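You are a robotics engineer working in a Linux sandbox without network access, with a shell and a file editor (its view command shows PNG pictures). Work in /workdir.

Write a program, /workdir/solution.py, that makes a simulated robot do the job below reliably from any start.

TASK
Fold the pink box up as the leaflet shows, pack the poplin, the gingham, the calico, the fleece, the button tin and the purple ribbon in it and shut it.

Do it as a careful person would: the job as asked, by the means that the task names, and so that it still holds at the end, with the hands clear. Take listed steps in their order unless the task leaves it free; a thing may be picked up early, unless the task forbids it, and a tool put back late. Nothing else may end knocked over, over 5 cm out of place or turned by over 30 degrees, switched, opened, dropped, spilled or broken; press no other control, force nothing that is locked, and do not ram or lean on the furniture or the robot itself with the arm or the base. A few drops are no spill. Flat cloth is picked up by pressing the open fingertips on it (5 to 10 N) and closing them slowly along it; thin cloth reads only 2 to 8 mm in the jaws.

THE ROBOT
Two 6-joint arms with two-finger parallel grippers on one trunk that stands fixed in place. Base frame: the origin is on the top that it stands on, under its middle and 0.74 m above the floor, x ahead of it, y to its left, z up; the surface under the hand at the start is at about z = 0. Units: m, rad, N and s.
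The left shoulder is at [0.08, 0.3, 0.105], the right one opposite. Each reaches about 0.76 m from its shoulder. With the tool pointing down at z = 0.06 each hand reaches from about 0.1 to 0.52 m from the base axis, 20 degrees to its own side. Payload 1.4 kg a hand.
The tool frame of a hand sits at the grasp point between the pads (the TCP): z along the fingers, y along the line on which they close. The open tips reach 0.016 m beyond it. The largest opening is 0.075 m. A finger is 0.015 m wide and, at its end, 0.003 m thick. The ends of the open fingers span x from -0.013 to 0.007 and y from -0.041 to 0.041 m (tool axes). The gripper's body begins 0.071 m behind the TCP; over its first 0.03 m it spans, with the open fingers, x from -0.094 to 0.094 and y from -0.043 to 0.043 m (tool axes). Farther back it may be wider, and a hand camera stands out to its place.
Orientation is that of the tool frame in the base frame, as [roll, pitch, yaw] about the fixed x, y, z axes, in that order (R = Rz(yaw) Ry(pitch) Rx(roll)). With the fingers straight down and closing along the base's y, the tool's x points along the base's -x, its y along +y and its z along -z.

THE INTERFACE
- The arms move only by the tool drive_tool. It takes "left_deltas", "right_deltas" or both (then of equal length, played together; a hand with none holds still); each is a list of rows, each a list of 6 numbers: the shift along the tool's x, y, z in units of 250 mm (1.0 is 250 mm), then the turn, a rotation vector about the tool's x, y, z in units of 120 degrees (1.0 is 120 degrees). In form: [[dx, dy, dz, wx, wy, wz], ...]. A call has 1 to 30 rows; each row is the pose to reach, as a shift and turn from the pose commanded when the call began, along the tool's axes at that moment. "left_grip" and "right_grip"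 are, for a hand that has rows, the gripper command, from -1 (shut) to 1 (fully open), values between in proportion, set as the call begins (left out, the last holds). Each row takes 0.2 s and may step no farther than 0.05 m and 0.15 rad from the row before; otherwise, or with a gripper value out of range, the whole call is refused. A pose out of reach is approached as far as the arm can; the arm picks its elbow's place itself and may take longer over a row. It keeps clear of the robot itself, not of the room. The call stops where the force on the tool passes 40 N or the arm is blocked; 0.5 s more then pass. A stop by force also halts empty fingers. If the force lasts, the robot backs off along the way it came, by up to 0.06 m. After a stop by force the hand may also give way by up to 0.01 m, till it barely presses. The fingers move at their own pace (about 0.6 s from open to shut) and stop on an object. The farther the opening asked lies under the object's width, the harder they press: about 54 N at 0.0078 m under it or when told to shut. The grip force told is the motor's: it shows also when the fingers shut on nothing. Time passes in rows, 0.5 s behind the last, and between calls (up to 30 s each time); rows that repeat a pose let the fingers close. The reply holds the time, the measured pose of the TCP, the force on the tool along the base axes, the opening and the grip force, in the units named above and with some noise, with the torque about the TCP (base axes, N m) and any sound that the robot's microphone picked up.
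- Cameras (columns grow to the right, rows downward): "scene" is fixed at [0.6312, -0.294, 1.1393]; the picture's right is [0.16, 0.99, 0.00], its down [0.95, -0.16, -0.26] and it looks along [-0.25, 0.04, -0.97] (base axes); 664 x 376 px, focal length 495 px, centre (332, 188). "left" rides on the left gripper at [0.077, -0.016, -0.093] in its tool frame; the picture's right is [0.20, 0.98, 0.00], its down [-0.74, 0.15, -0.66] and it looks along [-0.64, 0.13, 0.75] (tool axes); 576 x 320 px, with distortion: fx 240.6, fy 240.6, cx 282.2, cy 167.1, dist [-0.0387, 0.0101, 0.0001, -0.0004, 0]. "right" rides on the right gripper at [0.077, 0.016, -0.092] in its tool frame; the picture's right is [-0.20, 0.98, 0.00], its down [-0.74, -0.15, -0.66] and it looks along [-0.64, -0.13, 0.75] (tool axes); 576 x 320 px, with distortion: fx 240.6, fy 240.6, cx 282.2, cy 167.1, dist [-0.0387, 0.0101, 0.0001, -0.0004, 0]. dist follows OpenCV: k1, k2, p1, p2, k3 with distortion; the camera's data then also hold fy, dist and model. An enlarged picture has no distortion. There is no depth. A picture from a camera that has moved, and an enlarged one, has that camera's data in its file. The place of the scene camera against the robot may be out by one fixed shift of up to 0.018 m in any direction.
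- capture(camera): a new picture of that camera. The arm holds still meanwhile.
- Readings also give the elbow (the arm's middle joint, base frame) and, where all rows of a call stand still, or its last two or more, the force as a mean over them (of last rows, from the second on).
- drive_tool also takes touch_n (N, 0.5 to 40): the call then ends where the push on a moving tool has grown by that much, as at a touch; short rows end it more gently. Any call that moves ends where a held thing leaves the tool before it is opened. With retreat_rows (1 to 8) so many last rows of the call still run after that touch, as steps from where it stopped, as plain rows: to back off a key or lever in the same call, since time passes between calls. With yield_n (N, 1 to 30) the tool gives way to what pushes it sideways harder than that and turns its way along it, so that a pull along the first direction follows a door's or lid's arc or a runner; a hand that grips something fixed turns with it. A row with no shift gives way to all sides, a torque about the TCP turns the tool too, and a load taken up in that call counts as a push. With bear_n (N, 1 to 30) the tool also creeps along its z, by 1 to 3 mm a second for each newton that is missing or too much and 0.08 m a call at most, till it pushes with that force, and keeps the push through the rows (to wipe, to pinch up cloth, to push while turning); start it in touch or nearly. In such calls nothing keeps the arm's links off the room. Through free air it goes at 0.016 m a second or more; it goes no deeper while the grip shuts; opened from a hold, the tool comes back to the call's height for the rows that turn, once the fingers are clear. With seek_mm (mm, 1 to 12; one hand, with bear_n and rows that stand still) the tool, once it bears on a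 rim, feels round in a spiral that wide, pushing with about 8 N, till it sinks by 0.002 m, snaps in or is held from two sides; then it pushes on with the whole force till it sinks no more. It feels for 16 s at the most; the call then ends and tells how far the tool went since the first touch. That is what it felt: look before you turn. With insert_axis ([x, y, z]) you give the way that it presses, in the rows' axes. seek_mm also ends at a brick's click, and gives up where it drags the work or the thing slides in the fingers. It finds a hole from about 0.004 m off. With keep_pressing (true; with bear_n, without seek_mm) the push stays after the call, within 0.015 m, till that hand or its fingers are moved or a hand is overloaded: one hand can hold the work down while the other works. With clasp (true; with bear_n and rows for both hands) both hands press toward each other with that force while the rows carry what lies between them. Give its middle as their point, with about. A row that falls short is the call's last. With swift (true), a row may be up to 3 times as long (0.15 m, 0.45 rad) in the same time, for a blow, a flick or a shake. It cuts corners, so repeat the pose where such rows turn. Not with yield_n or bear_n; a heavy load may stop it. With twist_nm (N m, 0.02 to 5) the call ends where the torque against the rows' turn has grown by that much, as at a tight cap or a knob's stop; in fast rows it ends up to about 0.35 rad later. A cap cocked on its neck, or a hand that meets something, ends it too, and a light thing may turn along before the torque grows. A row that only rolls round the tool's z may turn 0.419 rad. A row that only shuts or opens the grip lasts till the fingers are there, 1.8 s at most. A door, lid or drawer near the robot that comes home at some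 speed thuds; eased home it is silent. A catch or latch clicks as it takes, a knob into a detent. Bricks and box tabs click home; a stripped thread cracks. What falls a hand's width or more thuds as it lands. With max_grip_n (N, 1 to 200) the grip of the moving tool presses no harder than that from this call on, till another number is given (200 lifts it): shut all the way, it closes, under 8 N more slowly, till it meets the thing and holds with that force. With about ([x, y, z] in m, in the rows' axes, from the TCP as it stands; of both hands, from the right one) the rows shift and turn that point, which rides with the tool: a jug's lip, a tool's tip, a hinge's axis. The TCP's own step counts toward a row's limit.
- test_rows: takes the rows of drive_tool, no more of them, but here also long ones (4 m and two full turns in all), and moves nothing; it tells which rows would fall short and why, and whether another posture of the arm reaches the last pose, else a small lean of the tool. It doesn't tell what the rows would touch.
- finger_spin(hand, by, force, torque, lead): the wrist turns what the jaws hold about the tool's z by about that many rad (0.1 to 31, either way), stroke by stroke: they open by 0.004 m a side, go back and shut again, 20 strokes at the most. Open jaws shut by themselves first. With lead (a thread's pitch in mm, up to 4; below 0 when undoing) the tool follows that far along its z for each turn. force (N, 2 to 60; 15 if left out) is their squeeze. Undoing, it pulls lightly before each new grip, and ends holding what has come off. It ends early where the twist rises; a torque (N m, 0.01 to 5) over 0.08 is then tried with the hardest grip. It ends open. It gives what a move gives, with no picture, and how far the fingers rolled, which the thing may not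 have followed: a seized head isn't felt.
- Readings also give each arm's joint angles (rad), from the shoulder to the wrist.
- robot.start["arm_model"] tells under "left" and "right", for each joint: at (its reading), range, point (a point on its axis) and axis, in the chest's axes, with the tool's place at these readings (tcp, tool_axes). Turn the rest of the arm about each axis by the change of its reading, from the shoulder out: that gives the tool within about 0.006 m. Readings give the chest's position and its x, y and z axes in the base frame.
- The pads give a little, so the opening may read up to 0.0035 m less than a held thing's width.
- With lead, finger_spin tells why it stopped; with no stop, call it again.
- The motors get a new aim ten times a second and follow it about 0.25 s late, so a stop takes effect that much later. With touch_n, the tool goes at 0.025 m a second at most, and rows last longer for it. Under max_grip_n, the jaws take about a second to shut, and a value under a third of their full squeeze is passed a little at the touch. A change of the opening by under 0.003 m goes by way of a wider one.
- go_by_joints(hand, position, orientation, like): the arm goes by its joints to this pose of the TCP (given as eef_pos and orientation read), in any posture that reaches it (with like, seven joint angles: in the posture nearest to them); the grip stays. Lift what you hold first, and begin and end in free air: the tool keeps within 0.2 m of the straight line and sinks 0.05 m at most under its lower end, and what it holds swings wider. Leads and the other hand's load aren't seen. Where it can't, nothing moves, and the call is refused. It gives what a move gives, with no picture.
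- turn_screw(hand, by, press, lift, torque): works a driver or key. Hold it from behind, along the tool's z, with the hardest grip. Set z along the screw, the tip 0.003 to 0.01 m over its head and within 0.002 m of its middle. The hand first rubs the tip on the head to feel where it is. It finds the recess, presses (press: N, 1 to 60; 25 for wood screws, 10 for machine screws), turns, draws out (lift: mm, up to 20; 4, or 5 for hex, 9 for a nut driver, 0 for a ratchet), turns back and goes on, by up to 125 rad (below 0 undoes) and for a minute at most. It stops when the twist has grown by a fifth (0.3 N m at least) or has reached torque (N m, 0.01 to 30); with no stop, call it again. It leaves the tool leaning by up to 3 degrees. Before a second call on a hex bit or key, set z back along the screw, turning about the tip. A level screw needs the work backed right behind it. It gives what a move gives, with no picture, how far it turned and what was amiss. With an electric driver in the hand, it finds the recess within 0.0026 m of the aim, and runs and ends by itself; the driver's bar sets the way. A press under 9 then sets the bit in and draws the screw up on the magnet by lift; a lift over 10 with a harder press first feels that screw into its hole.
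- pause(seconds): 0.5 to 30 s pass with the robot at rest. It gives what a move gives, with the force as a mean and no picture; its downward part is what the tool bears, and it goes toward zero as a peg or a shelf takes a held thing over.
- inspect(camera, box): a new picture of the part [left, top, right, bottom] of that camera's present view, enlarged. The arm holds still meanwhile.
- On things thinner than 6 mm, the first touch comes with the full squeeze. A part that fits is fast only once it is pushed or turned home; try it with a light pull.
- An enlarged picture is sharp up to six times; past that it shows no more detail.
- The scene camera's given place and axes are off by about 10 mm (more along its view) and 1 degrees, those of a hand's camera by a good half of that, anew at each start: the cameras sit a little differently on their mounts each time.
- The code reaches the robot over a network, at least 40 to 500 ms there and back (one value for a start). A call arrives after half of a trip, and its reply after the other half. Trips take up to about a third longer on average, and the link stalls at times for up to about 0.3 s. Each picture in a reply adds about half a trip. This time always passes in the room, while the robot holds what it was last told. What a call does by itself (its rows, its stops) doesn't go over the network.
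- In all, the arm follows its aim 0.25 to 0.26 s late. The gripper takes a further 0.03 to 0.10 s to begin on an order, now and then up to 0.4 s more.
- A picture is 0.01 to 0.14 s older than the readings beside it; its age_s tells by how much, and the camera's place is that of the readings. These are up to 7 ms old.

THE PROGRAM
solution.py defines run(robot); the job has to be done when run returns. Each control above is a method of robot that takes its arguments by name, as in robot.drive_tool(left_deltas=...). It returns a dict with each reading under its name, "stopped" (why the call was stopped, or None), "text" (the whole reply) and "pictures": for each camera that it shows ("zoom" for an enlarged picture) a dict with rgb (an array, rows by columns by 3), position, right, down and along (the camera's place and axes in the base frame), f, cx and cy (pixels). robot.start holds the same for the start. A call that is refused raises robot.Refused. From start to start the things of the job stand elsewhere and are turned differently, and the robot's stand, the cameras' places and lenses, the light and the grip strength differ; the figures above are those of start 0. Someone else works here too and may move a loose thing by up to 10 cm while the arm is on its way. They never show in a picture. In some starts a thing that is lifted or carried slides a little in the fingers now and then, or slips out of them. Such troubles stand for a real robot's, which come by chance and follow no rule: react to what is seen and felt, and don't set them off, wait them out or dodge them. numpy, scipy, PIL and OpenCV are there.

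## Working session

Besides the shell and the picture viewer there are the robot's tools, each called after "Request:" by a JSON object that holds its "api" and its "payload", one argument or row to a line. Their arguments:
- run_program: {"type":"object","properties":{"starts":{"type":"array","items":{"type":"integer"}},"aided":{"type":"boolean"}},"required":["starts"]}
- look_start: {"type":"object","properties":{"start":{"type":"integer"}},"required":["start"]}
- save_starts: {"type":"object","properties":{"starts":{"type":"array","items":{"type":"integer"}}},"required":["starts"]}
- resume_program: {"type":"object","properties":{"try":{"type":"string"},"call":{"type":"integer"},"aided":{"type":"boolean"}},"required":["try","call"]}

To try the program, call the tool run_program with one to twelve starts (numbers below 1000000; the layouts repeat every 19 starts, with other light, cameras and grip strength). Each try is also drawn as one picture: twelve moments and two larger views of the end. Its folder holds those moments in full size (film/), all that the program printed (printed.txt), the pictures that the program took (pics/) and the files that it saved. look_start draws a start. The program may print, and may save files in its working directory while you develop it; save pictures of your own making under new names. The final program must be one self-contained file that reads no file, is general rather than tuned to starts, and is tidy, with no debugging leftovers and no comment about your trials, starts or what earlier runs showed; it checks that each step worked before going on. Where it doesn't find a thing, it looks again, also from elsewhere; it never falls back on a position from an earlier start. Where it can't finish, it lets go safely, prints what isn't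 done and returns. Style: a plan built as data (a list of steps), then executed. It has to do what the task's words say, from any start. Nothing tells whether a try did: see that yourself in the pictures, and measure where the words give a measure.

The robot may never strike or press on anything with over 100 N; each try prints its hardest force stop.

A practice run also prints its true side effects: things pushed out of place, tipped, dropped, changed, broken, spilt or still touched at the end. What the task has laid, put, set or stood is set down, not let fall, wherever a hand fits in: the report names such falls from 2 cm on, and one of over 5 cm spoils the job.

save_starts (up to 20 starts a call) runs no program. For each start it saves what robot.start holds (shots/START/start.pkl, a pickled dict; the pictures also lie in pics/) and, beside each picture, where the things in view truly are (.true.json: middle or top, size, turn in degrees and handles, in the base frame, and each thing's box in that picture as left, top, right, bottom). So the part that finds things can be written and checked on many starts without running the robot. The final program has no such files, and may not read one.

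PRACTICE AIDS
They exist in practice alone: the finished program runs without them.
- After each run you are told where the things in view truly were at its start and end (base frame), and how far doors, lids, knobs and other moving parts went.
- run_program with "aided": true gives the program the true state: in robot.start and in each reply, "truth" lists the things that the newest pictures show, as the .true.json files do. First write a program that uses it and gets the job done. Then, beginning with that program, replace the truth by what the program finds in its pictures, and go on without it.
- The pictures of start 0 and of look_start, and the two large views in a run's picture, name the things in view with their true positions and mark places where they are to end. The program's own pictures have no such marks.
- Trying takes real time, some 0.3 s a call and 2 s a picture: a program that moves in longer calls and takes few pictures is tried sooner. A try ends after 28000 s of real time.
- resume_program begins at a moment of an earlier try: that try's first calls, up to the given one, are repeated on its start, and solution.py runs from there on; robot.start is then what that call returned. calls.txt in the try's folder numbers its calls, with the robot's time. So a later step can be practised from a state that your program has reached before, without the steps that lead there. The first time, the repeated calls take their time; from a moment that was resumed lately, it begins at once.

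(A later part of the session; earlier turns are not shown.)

```bash
cd /workdir && cat src/e_calibrate.py src/f_job.py dev/harness.py dev/mk.sh dev/dry.py dev/lg.sh dev/ed.py dev/load.py dev/st.py
```

```text
# ---------------------------------------------------------------- finding the blank, calibrating the arms

MAP_CORNER, MAP_SIZE, MAP_CELL = vec(-0.25, -0.95), np.array([300, 400]), 4 * MM
FINGER_APEX = mm((6.4, 39.3, 15.5), (6.4, -39.3, 15.5))


def find_blank(scene):
    """The flat blank's pose in the scene camera's picture, and the share of it that shows."""
    evidence = scene.from_above(1.0 * scene.pink - 2.0 * scene.green, MAP_CORNER, MAP_SIZE, MAP_CELL)
    half, middle = 62, mm(0, 60, 0)
    best = (-np.inf, None)
    for yaw in range(0, 360, 2):
        shape = np.zeros((2 * half + 1,) * 2, np.float32)
        for panel in PANELS.values():
            corners = ((panel.outline - middle) @ rot(Z * yaw).T)[:, :2] / MAP_CELL + half
            cv2.fillPoly(shape, [np.int32(16 * corners)], 1, shift=4)
        _, score, _, cell = cv2.minMaxLoc(cv2.matchTemplate(evidence, shape / shape.sum(), cv2.TM_CCORR))
        if score > best[0]:
            best = (score, flat(*(MAP_CORNER + (vec(*cell) + half) * MAP_CELL), yaw) @ pose(-middle))
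    return best[1], best[0]


def calibration_poses(arm, T, count):
    """Safe and very different postures from which the hand's camera sees most of the flat blank."""
    rim = apply(T, np.vstack([panel.outline for panel in PANELS.values()]))
    postures = []
    for x, y, z, yaw, roll, lean in itertools.product(
            (0.27, 0.35, 0.43), rim[:, 1].mean() + vec(-0.16, -0.08, 0, 0.08, 0.16, 0.24), (0.09, 0.14),
            range(-175, 126, 25), (-40, -20, 0, 20, 40), (-40, -20, 0, 25)):
        P = pose((x, y, z), rot(Z * yaw) @ rot(-Y * lean) @ rot(X * roll) @ DOWN)
        local = apply(inv(P @ arm.mount), rim)
        u, v = (local[:, :2] / np.maximum(local[:, 2:], 1e-3)).T
        hull = apply(P, HAND_HULL)
        shown = np.mean((abs(u) < 1.1) & (v > -0.65) & (v < 0.3))
        if shown > 0.35 and (hull.min(0) > (0.19, -0.65, 0.055)).all() and arm.slack(P) > 0.08:
            postures.append((-shown, *arm.joints(P)))
    if len(postures) < count:
        raise Failed("the blank cannot be looked at from enough sides")
    postures = np.array(sorted(postures))[:8 * count, 1:]
    chosen = [postures[norm(postures - postures.mean(0)).argmax()]]
    while len(chosen) < count:
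        chosen.append(postures[norm(postures[:, None] - chosen).min(1).argmax()])
    tour = [arm.joints(arm.goal)]
    while chosen:
        tour.append(chosen.pop(norm(chosen - tour[-1]).argmin()))
    return [arm.true_pose(q) for q in tour[1:]]


def roughly_placed(pictures, T):
    """The blank's pose, shifted to where one hand's pictures agree with it best."""
    for size in (20, 7):
        T = max((pose(size * mm(a, b, 0)) @ T for a in range(-2, 3) for b in range(-2, 3)),
                key=lambda P: Box(P).agreement(pictures))
    return T


def camera_over_blank(picture, T):
    """The camera's pose in the flat blank's frame, and a matrix that weighs errors of that pose."""
    blank = Box(np.eye(4))
    guess = inv(T) @ picture.camera

    def agreement(camera):
        picture.camera = camera
        return blank.agreement([picture])

    for size in (3, 1):
        guess = max((guess @ pose(R=rot(size * vec(a, b, 0))) for a in range(-2, 3) for b in range(-2, 3)), key=agreement)
    picture.camera = guess
    for reach in (20, 14, 10, 6, 4, 4):
        _, points, planes = blank.outline_matches(picture, reach)
        if len(points) < 70:
            return None
        local = apply(inv(picture.camera), points)
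        fit = least_squares(lambda x: (apply(inv(pose(x[:3] * MM, rot(x[3:]))), local) * planes).sum(1),
                            np.zeros(6), loss="cauchy", f_scale=reach / 5)
        picture.camera = picture.camera @ pose(fit.x[:3] * MM, rot(fit.x[3:]))
    if np.mean(abs(fit.fun) < 0.7) < 0.8:
        return None
    spread = 0.25 * np.linalg.inv(fit.jac.T @ fit.jac + 1e-6 * np.eye(6)) + np.diag([0.4 ** 2] * 3 + [0.12 ** 2] * 3)
    return picture.camera, np.linalg.cholesky(np.linalg.inv(spread)).T


def scene_camera(picture, T):
    """The scene camera's pose, corrected so that it sees the flat blank where the hands found it."""
    blank = Box(find_blank(picture)[0]).fitted([picture], {}, 5)
    given = picture.camera = T @ inv(blank.T) @ picture.camera
    _, points, planes = Box(T).outline_matches(picture, 4)
    moved = lambda x: pose(x[:3] * MM) @ turned(T[:3, 3], x[3:]) @ given
    misfit = lambda x: np.r_[(apply(inv(moved(x)), points) * planes).sum(1), x / vec(10, 10, 30, 1, 1, 1)]
    return moved(least_squares(misfit, np.zeros(6), loss="cauchy", f_scale=0.5).x)


def finger_apexes(pictures, mount):
    """The pixels of the two open fingertips, which stand still in all pictures of a hand's camera."""
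    light = np.exp(np.percentile([picture.light for picture in pictures], 70, axis=0))
    local = apply(inv(mount), FINGER_APEX)
    apexes = []
    for u, v in np.int32(pictures[0].centre + pictures[0].f * local[:, :2] / local[:, 2:]):
        patch = cv2.resize(light[v - 40:v + 50, u - 45:u + 45], None, fx=4, fy=4, interpolation=cv2.INTER_CUBIC)
        labels = cv2.connectedComponents(np.uint8(patch < (np.percentile(patch, 3) + np.median(patch)) / 2))[1]
        rows, columns = np.nonzero(labels == np.bincount(labels[labels > 0]).argmax())
        apexes.append(vec(u - 45, v - 40) + vec(columns[rows < rows.min() + 12].mean(), rows.min()) / 4 - 0.375)
    return np.array(apexes)


def fit_arm(arm, pictures, T):
    """Fit the arm's base, joint offsets and camera mount to its pictures of the flat blank, lying at T."""
    apexes = finger_apexes(pictures, arm.mount)
    rough = roughly_placed(pictures, T)
    sights = [(picture.joints + arm.sag(picture.joints), camera_over_blank(picture, rough)) for picture in pictures]
    sights = [(q, inv(T @ found[0]), found[1]) for q, found in sights if found]
    if len(sights) < 0.6 * len(pictures):
        raise Failed(f"the {arm.side} camera does not find the blank")
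    spread = vec(30, 30, 8, 0.5, 1.5, 3, 0.01, 0.7, 0.7, 3, 3, 3, 8, 8, 8, 0.5, 0.5, 0.5)

    def unpack(x):
        return (pose(x[:3] * MM) @ turned(T[:3, 3], x[3:6]), x[6:12] * DEG,
                pose(x[12:15] * MM) @ arm.mount @ pose(R=rot(x[15:])))

    def misfit(x):
        base, offset, mount = unpack(x)
        errors = [(weight, seen @ base @ arm.chain(q + offset)[2] @ mount) for q, seen, weight in sights]
        local = apply(inv(mount), FINGER_APEX)
        tips = pictures[0].centre + pictures[0].f * local[:, :2] / local[:, 2:] - apexes
        return np.concatenate([weight @ np.r_[E[:3, 3] / MM, rotvec(E[:3, :3])] for weight, E in errors]
                              + [tips.ravel() / 0.6, x / spread])

    fit = least_squares(misfit, np.zeros(18), x_scale=spread)
    fit = least_squares(misfit, fit.x, x_scale=spread, loss="cauchy", f_scale=2.5)
    if np.mean(abs(fit.fun) < 3) < 0.85:
        raise Failed(f"the {arm.side} camera's pictures of the blank disagree")
    arm.base, arm.offset, arm.mount = unpack(fit.x)
    arm.goal = arm.true_pose(arm.solve(arm.command))
    return fit


# ---------------------------------------------------------------- the job

class Job:
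    def __init__(self, robot):
        self.body = Body(robot)
        self.left, self.right = self.body.arms
        self.home = {arm.side: arm.joints(arm.goal) for arm in self.body.arms}
        self.box = None

    def park(self, arm):
        q = self.home[arm.side] + vec(-0.9 if arm is self.right else 0, 0, 0, 0, 0, 0)
        self.body.travel(arm, arm.true_pose(q), above=90)

    def calibrate(self):
        body = self.body
        T, share = find_blank(body.picture())
        for arm, count in ((self.right, 12), (self.left, 9)):
            pictures = []
            for P in calibration_poses(arm, T, count):
                body.travel(arm, P, above=50, gap=OPEN)
                pictures.append(body.picture(arm))
            if arm is self.right:
                T = roughly_placed(pictures, T)
            fit = fit_arm(arm, pictures, T)
            log(arm.side, (len(fit.fun) - 22) // 6, fit.x, np.sqrt(np.mean(fit.fun ** 2)), fit.fun[-22:-18])
            self.park(arm)
        body.scene_camera = scene_camera(body.picture(), T)
        self.box = Box(T)

    # ---- looking

    def look(self, arm, doubt=None, moved=10):
        picture = self.body.picture(arm)
        self.box = self.box.fitted([picture], doubt or {}, moved)
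        return picture

    # ---- poses on the box

    def on_panel(self, box, name, along, depth, lean, flip, lift=0):
        """The hand with a panel between its pads, the tips depth mm from the crease and along mm along it."""
        panel = PANELS[name]
        R = axes_along(-panel.way, flip * panel.axis) @ rot(-Y * lean)
        point = panel.crease + (along * panel.axis + depth * panel.way) * MM
        return pose(Z * lift * MM) @ box.frames()[name] @ tip_at(point, R)

    @staticmethod
    def choose(arm, options, way, enough=0.15):
        """The first option whose way the arm follows with ease, or else the one that suits it best."""
        rated = []
        for option in options:
            rated.append((min(arm.slack(T) for T in way(option)), option))
            if rated[-1][0] > enough:
                break
        slack, option = max(rated, key=lambda entry: entry[0])
        if slack < 0.01:
            raise Failed(f"the work is out of the {arm.side} arm's reach")
        return option

    def pin(self, point, force=6):
        """Hold the box down with the left hand's fingertips on a point of it."""
        arm, point = self.left, apply(self.box.T, point)
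        out = unit((point - arm.foot) * vec(1, 1, 0))
        at = lambda lean, z: tip_at(point + Z * z * MM, axes_along(out * np.tan(lean * DEG) - Z, -out))
        way = lambda lean: [at(lean, 60), at(lean, 15)] + [arm.pressing(at(lean, 0), -Z * f) for f in (0, force / 2, force)]
        way = way(self.choose(arm, range(10, 46, 2), way))
        self.body.travel(arm, way[0], gap=0)
        self.body.move(arm, way[1:], step=20, rest=1)
        self.unpin_way = way[::-1]

    def unpin(self):
        self.body.move(self.left, self.unpin_way, step=25)
        self.park(self.left)


import builtins, pickle, glob, os, traceback
np.set_printoptions(precision=2,suppress=True,linewidth=220)
def log(*a):
    with open('log.txt','a') as f: builtins.print(*[round(float(x),2) if isinstance(x,(float,np.floating)) else x for x in a],file=f)
AB={'left side':'LS','right side':'RS','left front ear':'LFE','right front ear':'RFE','front wall':'FW','wall top':'WT','inner wall':'IW','left back ear':'LBE','right back ear':'RBE','back wall':'BW','lid':'LID','left wing':'LW','right wing':'RW','flap':'FL'}
TN={'left wing':'left lid wing','right wing':'right lid wing','flap':'lid flap'}
class Spy:
    n=0; truth={}; fresh=set(); job=None; k=0
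    def __init__(s,robot): s.r=robot; s.start=robot.start; s.Refused=robot.Refused
    def __getattr__(s,k):
        def f(**kw):
            r=getattr(s.r,k)(**kw); Spy.n+=1
            if r.get('truth'): Spy.truth={**Spy.truth,**{t['name']:t for t in r['truth']}}; Spy.fresh={t['name'] for t in r['truth']}
            if r.get('stopped'): log('STOP',Spy.n,r['stopped'][:150])
            for l in r['text'].split('\n'):
                if 'out of reach' in l or 'sound' in l or 'click' in l or 'thud' in l: log('NOTE',Spy.n,l[:200])
            return r
        return f
def tang(n):
    k='pink box '+TN.get(n,n); return Spy.truth[k]['now'] if k in Spy.fresh else None
def tr():
    t=Spy.truth.get('pink box'); s='T[%s %s %s]'%(t['centre'],t['yaw'],t['tilt']) if t and 'pink box' in Spy.fresh else ''
    return s+''.join(' %s%.0f'%(a,tang(n)) for n,a in AB.items() if tang(n) is not None and abs(tang(n))>1.5)
def est(b):
    return 'E[%s %.1f %s]'%(b.T[:3,3]*1e3,yaw_of(b.T),getattr(b,'support',''))+''.join(' %s%.0f'%(a,b.angles[n])+('~%.0f'%b.doubt[n] if getattr(b,'doubt',{}).get(n,0)>1.5 else '') for n,a in AB.items() if abs(b.angles[n])>1.5)
def show(arm,tag='',T=None):
    B=Spy.job.box.T; T=arm.goal if T is None else T
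    log(tag,arm.side[0],'tip',np.round(apply(inv(B)@arm.now,TIP)*1e3,1),'err',np.round(B[:3,:3].T@(apply(arm.now,TIP)-apply(T,TIP))*1e3,1),np.round(B[:3,:3].T@rotvec(arm.now[:3,:3]@T[:3,:3].T),1),'F',np.round(B[:3,:3].T@arm.force,1),'M',np.round(B[:3,:3].T@arm.torque,2),'gap %.1f'%arm.gap,tr())
def draw(box,pic,tag=''):
    im=np.ascontiguousarray(np.clip(pic.rgb,0,255).astype(np.uint8)[...,::-1]); fr=box.frames()
    for n,p in PANELS.items():
        c=in_front(pic.camera,apply(fr[n],p.outline))
        if len(c)>2: cv2.polylines(im,[np.int32(16*pic.project(c)[0])],True,(255,0,0),1,cv2.LINE_AA,4)
    return im
_fitted=Box.fitted
def _fit(self,pictures,doubt,moved=10,**k):
    b=_fitted(self,pictures,doubt,moved,**k); log(' fit',Spy.n,est(b),'|',tr())
    for i,p in enumerate(pictures): cv2.imwrite('fit_%04d_%d.png'%(Spy.n,i),draw(b,p))
    pickle.dump(dict(T=self.T,angles=self.angles,doubt=doubt,moved=moved,k=k,pics=[dict(rgb=np.clip(p.rgb+.5,0,255).astype(np.uint8),f=p.f,cx=p.centre[0]+.5,cy=p.centre[1]+.5,position=p.camera[:3,3],right=p.camera[:3,0],down=p.camera[:3,1],along=p.camera[:3,2]) for p in pictures],truth={n:tang(n) for n in AB},out=(b.T,b.angles)),open('fit_%04d.pkl'%Spy.n,'wb'))
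    return b
Box.fitted=_fit
_slack=Arm.slack
def why(arm,Ts): log('# why',[(round(float(arm.slack(T)),2),int(np.argmin(np.minimum(arm.joints(T)-JOINT_LOW,JOINT_HIGH-arm.joints(T))))+1) for T in Ts])
def checkpoint(job,i,name):
    robot=job.body.robot; r=robot.pause(seconds=0.5); job.body.robot=None
    pickle.dump((i,Spy.n,Spy.truth,flatten(job)),open('state_%s_%s.pkl'%(r['clock'],r['right_eef_pos'][0]),'wb')); job.body.robot=robot
    log('== done',i,name,'call',Spy.n,'t',r['clock'])
def flatten(job):
    d={k:v for k,v in job.__dict__.items() if k not in('body','left','right','box')}
    return d,job.left.__dict__,job.right.__dict__,job.box.__dict__,{k:v for k,v in job.body.__dict__.items() if k not in('left','right','arms','robot')}
def restore(robot):
    fs=sorted(glob.glob('/workdir/runs/*/state_*.pkl'),key=lambda f:(abs(float(f.split('state_')[1].split('_')[0])-robot.start['clock'])+100*abs(float(f[:-4].split('_')[-1])-robot.start['right_eef_pos'][0]),-os.path.getmtime(f)))
    i,Spy.n,Spy.truth,(d,l,r,b,bd)=pickle.load(open(fs[0],'rb')); log('resumed',fs[0][14:],robot.start['clock'])
    def mk(c,d): o=c.__new__(c); o.__dict__.update(d); return o
    job=mk(Job,d); job.left,job.right,job.box,job.body=mk(Arm,l),mk(Arm,r),mk(Box,b),mk(Body,bd)
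    job.body.robot=robot; job.body.left,job.body.right=job.body.arms=job.left,job.right
    return job,i+1
def run(robot):
    robot=Spy(robot)
    job,first=restore(robot) if robot.start.get('clock',0)>1 else (Job(robot),0)
    Spy.job=job
    try:
        for i,step in enumerate(PLAN):
            if i>=(globals().get('FIRST') or first if first else 0):
                execute(job,step) if 'execute' in globals() else step[0](job,*step[1:])
                checkpoint(job,i,getattr(step[0],'__name__',step[0]))
    except Exception: log('Trace',' < '.join('%s:%s'%(f.name,f.line[:70]) for f in traceback.extract_tb(__import__('sys').exc_info()[2])[:0:-1]),'\n',traceback.format_exc().splitlines()[-1])
#!/bin/bash
cd /workdir; cat src/[a-y]_*.py dev/harness.py $@ > solution.py; python3 -m py_compile solution.py
# kinematic dry run: dry.py RUN CALL
import sys,glob,pickle,os
src=open('/workdir/solution.py').read(); os.makedirs('/tmp/dry',exist_ok=True); os.chdir('/tmp/dry')
exec(compile(src,'/workdir/solution.py','exec'))
f=[f for f in glob.glob(f'/workdir/runs/{sys.argv[1]}*/state_*.pkl') if pickle.load(open(f,'rb'))[1]==int(sys.argv[2])][0]
i,n,_,(d,l,r,b,bd)=pickle.load(open(f,'rb')); ST=pickle.load(open('/workdir/shots/15/start.pkl','rb'))
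class Mock:
    Refused=RuntimeError
    def __init__(s):
        s.T={'left':l['command'],'right':r['command']}; s.g={'left':.075,'right':.075}; s.t=float(f.split('state_')[1].split('_')[0]); s.start=s.rep(); s.start['right_eef_pos'][0]=float(f[:-4].split('_')[-1])
    def rep(s):
        o=dict(stopped=None,text='',clock=round(s.t,1))
        for h,T in s.T.items(): o.update({h+'_eef_pos':list(T[:3,3]),h+'_orientation':Rotation.from_matrix(T[:3,:3]).as_euler('xyz'),h+'_force':[0,0,0],h+'_torque':[0,0,0],h+'_finger_gap':s.g[h]})
        return o
    def drive_tool(s,**k):
        for h in s.T:
            if h+'_deltas' in k: x=np.array(k[h+'_deltas'][-1]); s.T[h]=s.T[h]@pose(x[:3]*.25,rot(x[3:]*120)); s.t+=.2*len(k[h+'_deltas'])+.7
            if h+'_grip' in k: s.g[h]=max(.002,(k[h+'_grip']+1)*.0375)
        return s.rep()
    def pause(s,seconds): s.t+=seconds; return s.rep()
    def capture(s,camera): return dict(pictures=ST['pictures'],text='')
Box.fitted=lambda s,*a,**k:s
_log=log
def log(*a):
    if len(sys.argv)>3 or str(a[0]).startswith(('Trace','==','#')) or 'Error' in str(a[0]) or 'Failed' in str(a[0]): print(*a)
run(Mock())
#!/bin/bash
# log of last run + sheet: lg.sh [glob cols scale first last]
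cd /workdir; d=$(ls -dt runs/* | head -1); echo $d; sed "$HIDE" $d/log.txt | cut -c1-260
[ -n "$1" ] && python3 dev/sheet.py pics/a.png ${2:-3} ${3:-0.75} $(ls $d/$1*.png | grep -v /000_ | sed -n ${4:-1},${5:-12}p)
true
def sub(f,a,b):
    import glob; f=glob.glob('/workdir/src/'+f+'_*.py')[0] if len(f)==1 else f
    s=open(f).read(); assert s.count(a)==1,(f,a,s.count(a)); open(f,'w').write(s.replace(a,b))
import glob,pickle,json,time,sys
for _f in sorted(glob.glob('/workdir/src/[a-y]_*.py')): exec(compile(open(_f).read(),_f,'exec'))
np.set_printoptions(precision=2,suppress=True,linewidth=200)
# load a checkpoint for offline kinematics: from st import *
import glob,pickle,os
os.makedirs('/tmp/dry',exist_ok=True)
exec(compile(open('/workdir/solution.py').read(),'/workdir/solution.py','exec')); os.chdir('/tmp/dry')
def state(run,call):
    f=[f for f in glob.glob(f'/workdir/runs/{run}*/state_*.pkl') if pickle.load(open(f,'rb'))[1]==call][0]
    class R: start=dict(clock=float(f.split('state_')[1].split('_')[0]),right_eef_pos=[float(f[:-4].split('_')[-1])])
    return restore(R)[0]
def lim(arm,Ts):
    s=[(arm.slack(T),int(np.argmin(np.minimum(arm.joints(T)-JOINT_LOW,JOINT_HIGH-arm.joints(T))))+1) for T in Ts]; return '%5.2f/%d'%min(s)
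```

```bash
cd /workdir && for f in dev/x1.py dev/y[1-6].py; do echo "#### $f"; cat $f; done
```

```text
#### dev/x1.py
def drag(j,target,F=10,step=20,k0=.5,lean=5,pt=mm(0,50,0)):
    arm=j.right; b=j.body; A=flat(*j.box.T[:2,3],yaw_of(j.box.T)); d=wrap(yaw_of(target)-yaw_of(A))
    u=unit(apply(target,pt)-apply(A,pt))
    def ps(t,z,f,k=0,e=0):
        p=apply(A,pt)*(1-t)+apply(target,pt)*t+e
        return arm.pressing(tip_at(p+Z*z*MM,rot(Z*d*(t-.5))@rot(-Y*lean)@DOWN),-Z*f+u*f*k)
    b.travel(arm,ps(0,25,0),above=25,gap=OPEN)
    b.move(arm,[ps(0,3,0),ps(0,3,F/2),ps(0,3,F)]+[ps(t,3,F,k0) for t in np.linspace(0,1,5)],step=step,rest=1); show(arm,'dragged',ps(1,3,0))
    tip=apply(arm.now,TIP)
    b.move(arm,[ps(1,3,0),ps(1,50,0)]); 
    j.box=Box(find_blank(b.picture())[0]); j.look(None,moved=5)
    log(F,step,k0,lean,'tip moved',1e3*(tip-apply(A,pt)),'blank',1e3*(apply(j.box.T,pt)-apply(A,pt)),d,wrap(yaw_of(j.box.T)-yaw_of(A)))
def lk(j):
    j.body.travel(j.right,pose((.3,-.32,.12),rot(-Y*5)@DOWN)); j.look(j.right,moved=5)
def hold(j,name,angle,along,depth,lean,dz=0,flip=1):
    p=PANELS[name]; F=j.box.changed({name:angle}).frames()[name]
    R=axes_along(-p.way,flip*p.axis)@rot(-Y*lean)
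    return pose(Z*dz*MM)@F@tip_at(p.crease+(along*p.axis+depth*p.way)*MM,R)
def side(j,name):
    arm=j.right; b=j.body; s=PANELS[name].axis[1]
    ps=lambda a,d,dz=0: hold(j,name,a,-40*s,d,35,dz,s)
    log([round(arm.slack(ps(a,12)),2) for a in (40,60,90,120,145)],arm.slack(ps(40,55)))
    b.travel(arm,ps(40,28,30),above=20)
    b.move(arm,[ps(40,28),ps(40,6)],step=15,rest=1); show(arm,'in'); b.picture(arm)
    b.move(arm,[ps(40,12,1)],gap=0,rest=4); show(arm,'shut'); b.picture(arm)
    a0=40
    for a in (40,60,90,110,130,145):
        b.move(arm,[ps(x,12,1) for x in np.linspace(a0,a,6)],rest=2); show(arm,a)
        b.grip(arm,OPEN); b.picture(arm); log('  open',tr())
        if a<145: b.grip(arm,0)
        a0=a
    b.move(arm,[ps(130,20),ps(110,70)]); log(tr())
    b.robot.pause(seconds=30); b.picture(); log('  30s',tr())
PLAN=[(Job.calibrate,),(drag,flat(.45,-.32,90),16),(drag,flat(.35,-.32,90),10),(drag,flat(.45,-.32,90),10,7),(drag,flat(.45,-.42,90),10),(drag,flat(.43,-.36,130),10),(drag,flat(.45,-.32,90),10,20,.5,25),(drag,flat(.527,-.32,90),12,10,.6,25),(drag,flat(.53,-.32,90),12,10,.6),(lk,),(side,'left side')]
#### dev/y1.py
def seen(j,arm,tag=''): j.body.picture(arm); log(tag,tr())
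def adopt(j):
    for n in AB:
        if tang(n) is not None: j.box.angles[n]=tang(n)
def zoom(j,pt=mm(0,0,20),w=70):
    p=j.body.picture(); u,v=p.project(apply(j.box.T,pt))[0]
    if hasattr(j.body.robot.r,'inspect'): j.body.robot.inspect(camera='scene',box=[int(max(0,u-w)),int(max(0,v-w*.56)),int(min(663,u+w)),int(min(375,v+w*.56))])
def view(j,moved=10,at=None):
    b=j.body; c=j.box.T[:3,3]
    b.travel(j.right,at if at is not None else b.within_reach(j.right,pose((max(.25,c[0]-.1),c[1],.125),rot(-Y*5)@DOWN)),gap=OPEN)
    s=b.picture(); adopt(j); p=b.picture(j.right); adopt(j)
    j.box=j.box.fitted([s,p],{n:3 for n,a in j.box.angles.items() if abs(a)>3},moved)
def side(j,name,then):
    arm=j.right; b=j.body; s=PANELS[name].axis[1]; A=j.box.T; W=flat(.41,-.33,90)
    def ps(lean,T,a,d,lift=0): return j.on_panel(Box(T,{**j.box.angles,name:a}),name,-40*s,d,lean,s,lift)
    ways=lambda l:([ps(l,A,40,28,30),ps(l,A,40,28),ps(l,A,40,3)],[ps(l,A,40,15,1)],[ps(l,A,50,15,8),ps(l,W,70,15,8)]+[ps(l,W,a,16,1) for a in range(80,145,9)],[ps(l,W,a,16,2) for a in (130,115,100)]+[ps(l,W,90,16,8),ps(l,then,90,16,8),ps(l,then,82,16,1)],[ps(l,then,82,50)])
    l=j.choose(arm,range(10,40,2),lambda l:sum(ways(l),[])); w=ways(l); log('# lean',l)
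    b.travel(arm,w[0][0],above=20,gap=OPEN); b.move(arm,w[0],step=15,rest=1)
    b.move(arm,w[1],gap=0,rest=4); show(arm,'shut')
    b.move(arm,w[2],step=25,rest=1); show(arm,'over'); b.robot.pause(seconds=15)
    b.move(arm,w[3],step=25,rest=1); b.grip(arm,20); b.move(arm,w[4])
    j.box=Box(then,{**j.box.angles,name:78}); view(j)
def ears(j,end,pin,top=150):
    arm=j.right; b=j.body
    b.travel(arm,b.within_reach(arm,pose((.48,-.42,.1),DOWN)),gap=0)
    j.pin(pin); show(j.left,'pin')
    for sd in ('left','right'):
        name=f'{sd} {end} ear'; P=PANELS[name]
        F=lambda a:j.box.changed({name:a}).frames()[name]
        pt=lambda a,off=8.5:apply(F(a),P.crease+P.way*.028-Z*off*MM)
        w=F(top)[:3,:3]@P.way; yaw=wrap(np.arctan2(w[1],w[0])/DEG,180)
        way=lambda l:[tip_at(p,rot(-Y*l)@rot(Z*yaw)@DOWN) for p in [pt(0,22)+Z*.04,pt(0,22)]+[pt(a) for a in np.linspace(0,top,12)]+[pt(top-30),pt(top-50),pt(top-60)+Z*.04]]
        l=j.choose(arm,range(0,40,3),way); way=way(l); log('# lean',l,yaw)
        b.travel(arm,way[0]); b.move(arm,way[1:-3],step=12,rest=3); show(arm,'pushed'); seen(j,arm)
        b.move(arm,way[-3:],step=15); seen(j,arm,'free'); j.box.angles[name]=75
    j.unpin(); view(j)
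PLAN=[None]*10+[(side,'left side',flat(.541,-.33,90)),(side,'right side',flat(.41,-.33,90)),(ears,'front',mm(90,170,3))]
#### dev/y2.py
def carry(j,name,along,stops,depth=16):
    arm=j.right; b=j.body; A=j.box.T; a0=j.box.angles[name]
    path=[A]
    for S in stops: path+=[between(path[-1],S,t) for t in np.linspace(0,1,5)[1:]]
    def ways(o):
        l,f=o; ps=lambda T,d,lift=0,a=a0: j.on_panel(Box(T,{**j.box.angles,name:a}),name,along,d,l,f,lift)
        return [ps(A,60),ps(A,depth)],[ps(T,depth,5) for T in path]+[ps(path[-1],depth)],[ps(path[-1],60)]
    o=j.choose(arm,[(l,f) for l in (0,10,-10,20,-20) for f in (1,-1)],lambda o:sum(ways(o),[])); w=ways(o); log('# carry',o)
    b.travel(arm,w[0][0],gap=30); b.move(arm,w[0],step=20); b.grip(arm,0); show(arm,'shut')
    b.move(arm,w[1],step=25,turn=6,rest=1); b.grip(arm,30); b.move(arm,w[2])
    j.box=Box(path[-1],j.box.angles); view(j)
def probe(j,arm,Ts,tag=''):
    if not hasattr(j.body.robot.r,'test_rows'): return
    ds=[inv(arm.command)@arm.chain(arm.joints(T))[2] for T in Ts]
    r=j.body.robot.test_rows(**{arm.side+'_deltas':[np.r_[T[:3,3]/.25,rotvec(T[:3,:3])/120].tolist() for T in ds]})
    log('probe',tag,r['text'][:600],list(r))
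def pin2(j,point,force=6,spin=90):
    arm,point=j.left,apply(j.box.T,point); out=unit((point-arm.foot)*vec(1,1,0))
    at=lambda lean,z: tip_at(point+Z*z*MM,axes_along(out*np.tan(lean*DEG)-Z,-out)@rot(Z*spin))
    way=lambda lean:[at(lean,50),at(lean,15)]+[arm.pressing(at(lean,0),-Z*f) for f in (0,force/2,force)]
    l=j.choose(arm,range(34,56,2),way); way=way(l); log('# pin lean',l)
    j.body.travel(arm,way[0],gap=0); j.body.move(arm,way[1:],step=20,rest=1); j.unpin_way=way[::-1]
def ears(j,end,pin,top=155,F=2):
    arm=j.right; b=j.body
    b.travel(arm,b.within_reach(arm,pose((.35,-.45,.1),DOWN)),gap=0)
    pin2(j,pin); show(j.left,'pin')
    for sd in ('left','right'):
        name=f'{sd} {end} ear'; P=PANELS[name]
        Fr=lambda a:j.box.changed({name:a}).frames()[name]
        pt=lambda a,off=6:apply(Fr(a),P.crease+P.way*.030-Z*off*MM)
        def way(o):
            R=rot(X*o[1])@rot(Z*o[0])@DOWN
            return [tip_at(p,R) for p in (pt(0,22)+Z*.04,pt(0,22))]+[arm.pressing(tip_at(pt(a),R),Fr(a)[:3,2]*F*min(1,a/90)) for a in np.linspace(0,top,12)]+[tip_at(p,R) for p in (pt(top-30),pt(top-50),pt(top-60)+Z*.04)]
        o=j.choose(arm,[(90,10),(80,10),(70,0)],way); way=way(o); log('# opt',o)
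        probe(j,arm,way,name)
        b.travel(arm,way[0]); b.move(arm,way[1:8],step=12,rest=1); show(arm,'half',tip_at(pt(top*5/11),way[0][:3,:3])); seen(j,arm)
        b.move(arm,way[8:-3],step=12,rest=3); show(arm,'pushed',tip_at(pt(top),way[0][:3,:3])); seen(j,arm); seen(j,j.left)
        b.move(arm,way[-3:],step=15); seen(j,arm,'free'); j.box.angles[name]=75
    j.unpin(); view(j)
PLAN=[None]*12+[(carry,'right side',-40,[flat(.48,-.33,100),flat(.46,-.35,150),flat(.35,-.36,180)]),(ears,'front',mm(0,-135,3))]
#### dev/y3.py
def on_ear(box,name,flip,lean,up,out=37):
    """tips `up` mm from the side's crease, flip=1: tool +x toward the ear's crease"""
    P=PANELS[name]; S=PANELS[P.parent]
    R=axes_along(-S.way-P.way*np.tan(lean*DEG),-flip*P.way)
    return box.frames()[name]@tip_at(vec(S.crease[0],P.crease[1],P.crease[2])+(S.way*up+P.way*out)*MM,R)
def ear(j,name,top=150,sa=86,hold=10,pitch=3):
    arm=j.right; b=j.body; sd=PANELS[name].parent; s0=j.box.angles[sd]; a0=j.box.angles[name]
    def ways(o):
        ps=lambda a,s,up,p=0: on_ear(Box(j.box.T@turned(PANELS[name].crease,PANELS[name].axis*p),{**j.box.angles,name:a,sd:s}),name,*o,up)
        return [ps(a0,s0,55),ps(a0,s0,15)],[ps(a,sa,15,pitch) for a in np.linspace(a0,top,13)],[ps(a,s0,15) for a in np.linspace(top,93,7)[1:]],[ps(93,s0,55)]
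    o=j.choose(arm,[(1,0),(-1,15),(-1,10),(-1,0)],lambda o:sum(ways(o),[]),.08); w=ways(o); log('# ear',o)
    b.travel(arm,w[0][0],gap=24,above=45); b.move(arm,w[0],step=20); b.grip(arm,0); show(arm,'shut')
    b.move(arm,w[1],turn=7,rest=1); show(arm,'turn'); b.robot.pause(seconds=hold)
    b.move(arm,w[2],rest=1); show(arm,'back'); b.grip(arm,24); b.move(arm,w[3])
    j.box.angles[name]=89; view(j,20)
PLAN=[None]*13+[(ear,'right front ear'),(ear,'left front ear')]
#### dev/y4.py
def prebend(j,name='left front ear',top=62):
    arm=j.right; b=j.body; sd=PANELS[name].parent; s0=j.box.angles[sd]; a0=j.box.angles[name]; P=PANELS['front wall']
    ps=lambda a,s,up,p=0: on_ear(Box(j.box.T@turned(P.crease,-P.axis*p),{**j.box.angles,name:a,sd:s}),name,-1,10,up)
    b.travel(arm,ps(a0,s0,55),gap=24,above=45); b.move(arm,[ps(a0,s0,12)],step=20); b.grip(arm,0); show(arm,'shut')
    b.move(arm,[arm.pressing(ps(92,88,12,p),-Z*3*min(1,p/25)) for p in (5,25,45,top)],turn=5,rest=1); show(arm,top,ps(92,88,12,top))
    b.robot.pause(seconds=12)
    b.move(arm,[ps(90,88,12,p) for p in (40,25,10)]+[ps(a0,s0,12)],rest=1); b.grip(arm,16); b.move(arm,[ps(a0,s0,55)])
    j.box.angles['front wall']=30; view(j,20)
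def fw(j,top=97,lean=10,D=27):
    arm=j.right; b=j.body; name='front wall'; a0=j.box.angles[name]; h=max(a0+2,29)
    def ps(a,d,h=None):
        T=j.on_panel(j.box.changed({name:a}),name,0,d,lean,-1)
        return T if h is None else tip_at(apply(T,TIP),ps(h,d)[:3,:3])
    b.travel(arm,ps(a0,105,h),gap=24,above=45)
    b.move(arm,[ps(a0,50,h),ps(a0+2,D,h)],step=12,rest=1); show(arm,'in')
    b.grip(arm,0); show(arm,'shut')
    b.move(arm,[arm.pressing(ps(a,D),-Z*1.5) for a in (40,55,70,85,top)],turn=5,rest=1); show(arm,top,ps(top,D)); b.robot.pause(seconds=20)
    b.move(arm,[ps(a,D) for a in (80,65,52)],rest=1); b.grip(arm,24); b.move(arm,[ps(52,105)])
    j.box.angles[name]=50; view(j,10)
PLAN=[None]*15+[(prebend,),(fw,)]
#### dev/y5.py
def wt(j,lean=10,th=68,w=78):
    arm=j.right; b=j.body; a0=j.box.angles['front wall']
    ps=lambda a,w,d=2: j.on_panel(j.box.changed({'front wall':a,'wall top':w}),'wall top',0,d,lean,-1)
    why(arm,[ps(a0,0,60),arm.pressing(ps(th,w),-Z*3)])
    b.travel(arm,ps(a0,0,60),gap=24,above=60); b.move(arm,[ps(a0,0)],step=15); b.grip(arm,0); show(arm,'shut')
    for t in (.3,.6,1): b.move(arm,[arm.pressing(ps(th,w*t),-Z*3)],turn=5,rest=1); show(arm,t,ps(th,w*t))
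    b.move(arm,[ps(a0,w/2)],turn=5,rest=1); b.grip(arm,24); b.move(arm,[ps(a0,w/2,60)])
    j.box.angles['wall top']=w/2; view(j,10)
def roll(j,lean=5):
    arm=j.right; b=j.body; a0=j.box.angles['front wall']; w0=j.box.angles['wall top']
    def ps(a,w,i,h,g,f,back=False,off=0):
        F=j.box.changed({'front wall':a,'wall top':w,'inner wall':i}).frames()['inner wall']
        R=j.on_panel(j.box.changed({'front wall':h}),'front wall',0,0,lean,-1)[:3,:3]
        tool=mm(0,-g/2-6,6) if back else mm(0,-g/2-(3 if a+w+i-h<90 else 0),16)
        return arm.pressing(tip_at(apply(F,mm(0,-154 if back else -144,0))+Z*off*MM,R,tool),-Z*f,tool)
    G=50
    b.travel(arm,ps(a0,w0,0,130,G,0,True,20),gap=G,above=90)
    for s in [(a0,w0,0,130,G,1,True,-4),(a0-2,56,3,130,G,3.5,True),(58,68,5,130,G,4.5,True),(78,66,5,130,G,4.5,True),(92,66,5,120,G,4.5),(92,76,8,110,G,5),(90,90,10,95,G,6),(90,90,25,90,G,7)]:
        b.move(arm,[ps(*s)],step=8,turn=4,gap=s[4],rest=1)
    R=j.on_panel(j.box.changed({'front wall':90}),'front wall',0,0,lean,-1)[:3,:3]
    pd=lambda y,z,g,f: arm.pressing(tip_at(apply(j.box.T,mm(0,y,z)),R,mm(0,-g/2,16)),-Z*f)
    for s in [(-40,20,40,6),(-40,10,38,6),(-40,3,38,6),(-46,3,27,3),(-52,3,20,1),(-58,3,14,1),(-63,3,9,1)]:
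        b.move(arm,[pd(*s)],step=8,gap=s[2],rest=2); show(arm,s,pd(*s[:3],0)); b.picture(arm)
    b.grip(arm,0); show(arm,'squeezed'); b.grip(arm,24); b.move(arm,[ps(90,90,90,90,8,0,False,50)])
    j.box=j.box.changed({'front wall':90,'wall top':90,'inner wall':90}); view(j)
PLAN=[None]*16+[(fw,91),(wt,),(roll,)]
#### dev/y6.py
def press_side(j,name,top=154,along=0):
    arm=j.right; b=j.body; s=PANELS[name].axis[1]; a0=j.box.angles[name]
    ps=lambda l,a,d,lift=0: j.on_panel(j.box.changed({name:a}),name,along,d,l,s,lift)
    ways=lambda l:([ps(l,a0,55),ps(l,a0,19)],[arm.pressing(ps(l,a,19),-Z*1) for a in np.linspace(a0,top,8)],[ps(l,a,19) for a in np.linspace(top,92,6)[1:]],[ps(l,92,55)])
    l=j.choose(arm,range(0,20,2),lambda l:sum(ways(l),[])); w=ways(l); log('# lean',l)
    b.travel(arm,w[0][0],gap=24,above=50); b.move(arm,w[0],step=20); b.grip(arm,0)
    b.move(arm,w[1],rest=1); show(arm,'over'); b.robot.pause(seconds=15); b.move(arm,w[2],rest=1); b.grip(arm,24); b.move(arm,w[3])
    j.box.angles[name]=89; view(j)
PLAN=[None]*15+[(ear,'right front ear',150,88),(lambda j:(j.box.angles.update({'left front ear':-19}),ear(j,'left front ear',150,85)),),(carry,'left side',0,[flat(.35,-.39,183)]),(prebend,),(fw,91),(wt,10,62,84),(roll,)]
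```

```bash
cd /workdir && ls runs/034_start15 runs/034_start15/film pics | head -120; cat runs/034_start15/log.txt | tail -30 | cut -c1-250; cat dev/sheet.py
```

```text
pics:
a.png
b.png
leaf.png
sheet0.png
sheet12.png
sheet18.png
sheet6.png

runs/034_start15:
calls.txt
film
film.png
fit_0301.pkl
fit_0301_0.png
fit_0301_1.png
log.txt
pics
printed.txt
solution.py
state_587.6_0.2563.pkl

runs/034_start15/film:
00_392s.png
01_422s.png
02_422s.png
03_445s.png
04_473s.png
05_515s.png
06_515s.png
07_543s.png
08_572s.png
09_585s.png
10_585s.png
11_588s.png
resumed 033_start15/state_547.2_0.2578.pkl 547.2
(-40, 20, 40, 6) r tip [ -1.5 -59.7  25.4] err [-1.5  0.3  5.4] [ 0.6  0.4 -0. ] F [ 0.  -0.3  6.8] M [ 0.07 -0.04 -0.02] gap 40.0 T[[0.354, -0.394, 0.002] -171.0 0] LS90 RS90 LFE90 RFE90 FW90 WT98 IW20
(-40, 10, 38, 6) r tip [ -1.4 -59.1  11.6] err [-1.4 -0.1  1.6] [0.1 0.2 0. ] F [-0.4 -0.1  5.2] M [-0.02 -0.05  0.  ] gap 38.6 T[[0.354, -0.391, 0.002] -171.0 0] LS90 LFE90 FW90 WT98 IW29 LBE-19 RBE-18
(-40, 3, 38, 6) r tip [ -0.8 -61.    4.4] err [-0.8 -2.   1.3] [-0.4  0.2  0.1] F [-0.2 -0.9  5.5] M [ 0.03 -0.01  0.02] gap 38.6 T[[0.353, -0.389, 0.002] -171.0 0] LS90 LFE90 FW90 WT98 IW28 LBE-19 RBE-18
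STOP 283 stopped in row 3 (right hand): the held thing left the tool; the commanded pose is now the measured one
(-46, 3, 27, 3) r tip [ -0.1 -57.1   3.3] err [-0.1  2.4  0.3] [ 1.1 -0.2  0.2] F [ 0.2 -1.1  2.3] M [-0.02  0.01 -0.  ] gap 27.6 T[[0.354, -0.4, 0.002] -172.0 0] LS90 LFE89 FW87 WT87 IW64 LBE-19 RBE-18
STOP 286 stopped in row 3 (right hand): the held thing left the tool; the commanded pose is now the measured one
(-52, 3, 20, 1) r tip [ -0.5 -58.8   3.4] err [-0.5  3.2  0.4] [ 1.  -0.2  0. ] F [ 0.8 -0.3  2.2] M [-0.01 -0.01  0.01] gap 20.9 T[[0.354, -0.402, 0.002] -172.0 0] LS90 LFE89 FW88 WT75 IW86 LBE-19 RBE-18
STOP 289 stopped in row 3 (right hand): the held thing left the tool; the commanded pose is now the measured one
(-58, 3, 14, 1) r tip [ -0.4 -60.    3.4] err [-0.4  5.   0.4] [ 1.2 -0.2 -0. ] F [-0.9  0.4  1.4] M [-0.   -0.01  0.02] gap 14.5 T[[0.355, -0.404, 0.002] -171.0 0] LS90 LFE90 FW89 WT79 IW100 LBE-19 RBE-18
NOTE 292 heard: click, click
(-63, 3, 9, 1) r tip [ -0.6 -63.6   3.4] err [-0.6  3.9  0.4] [ 0.6 -0.1  0. ] F [-1.2  1.3  2.4] M [ 0.01 -0.01  0.03] gap 9.7 T[[0.355, -0.403, 0.002] -171.0 0] LS90 LFE90 FW89 WT81 IW99 LBE-19 RBE-18
squeezed r tip [ -0.5 -64.1   3.3] err [-1.3  3.7  1.7] [0.7 0.2 0. ] F [-0.6  0.9  1.7] M [-0.03 -0.02 -0.01] gap 8.5 T[[0.355, -0.403, 0.002] -171.0 0] LS90 LFE90 FW90 WT82 IW99 LBE-19 RBE-18
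 fit 301 E[[ 356.24 -404.28   -0.3 ] -171.0 482] LS92~2 RS91~3 LFE83~2 RFE87~2 FW91 WT81~3 IW97~3 LBE-19~2 RBE-18 | T[[0.355, -0.403, 0.002] -171.0 0] LS90 RS90 FW89 WT82 IW97 RBE-18
== done 21 roll call 302 t 587.6
import sys,glob
from PIL import Image, ImageDraw
out=sys.argv[1]; cols=int(sys.argv[2]); sc=float(sys.argv[3]); fs=sys.argv[4:]
w,h=int(664*sc),int(376*sc)
W=Image.new('RGB',(w*cols,h*((len(fs)+cols-1)//cols)))
for j,f in enumerate(fs):
    im=Image.open(f).convert('RGB'); k=min(w/im.size[0],h/im.size[1]); im=im.resize((int(im.size[0]*k),int(im.size[1]*k)),Image.LANCZOS)
    d=ImageDraw.Draw(im); t=f.split('/')[-1][:-4]; d.rectangle([0,0,6*len(t)+4,12],fill='black'); d.text((2,0),t,fill='yellow')
    W.paste(im,((j%cols)*w,(j//cols)*h))
len(sys.argv)>4 and W.save(out)
```

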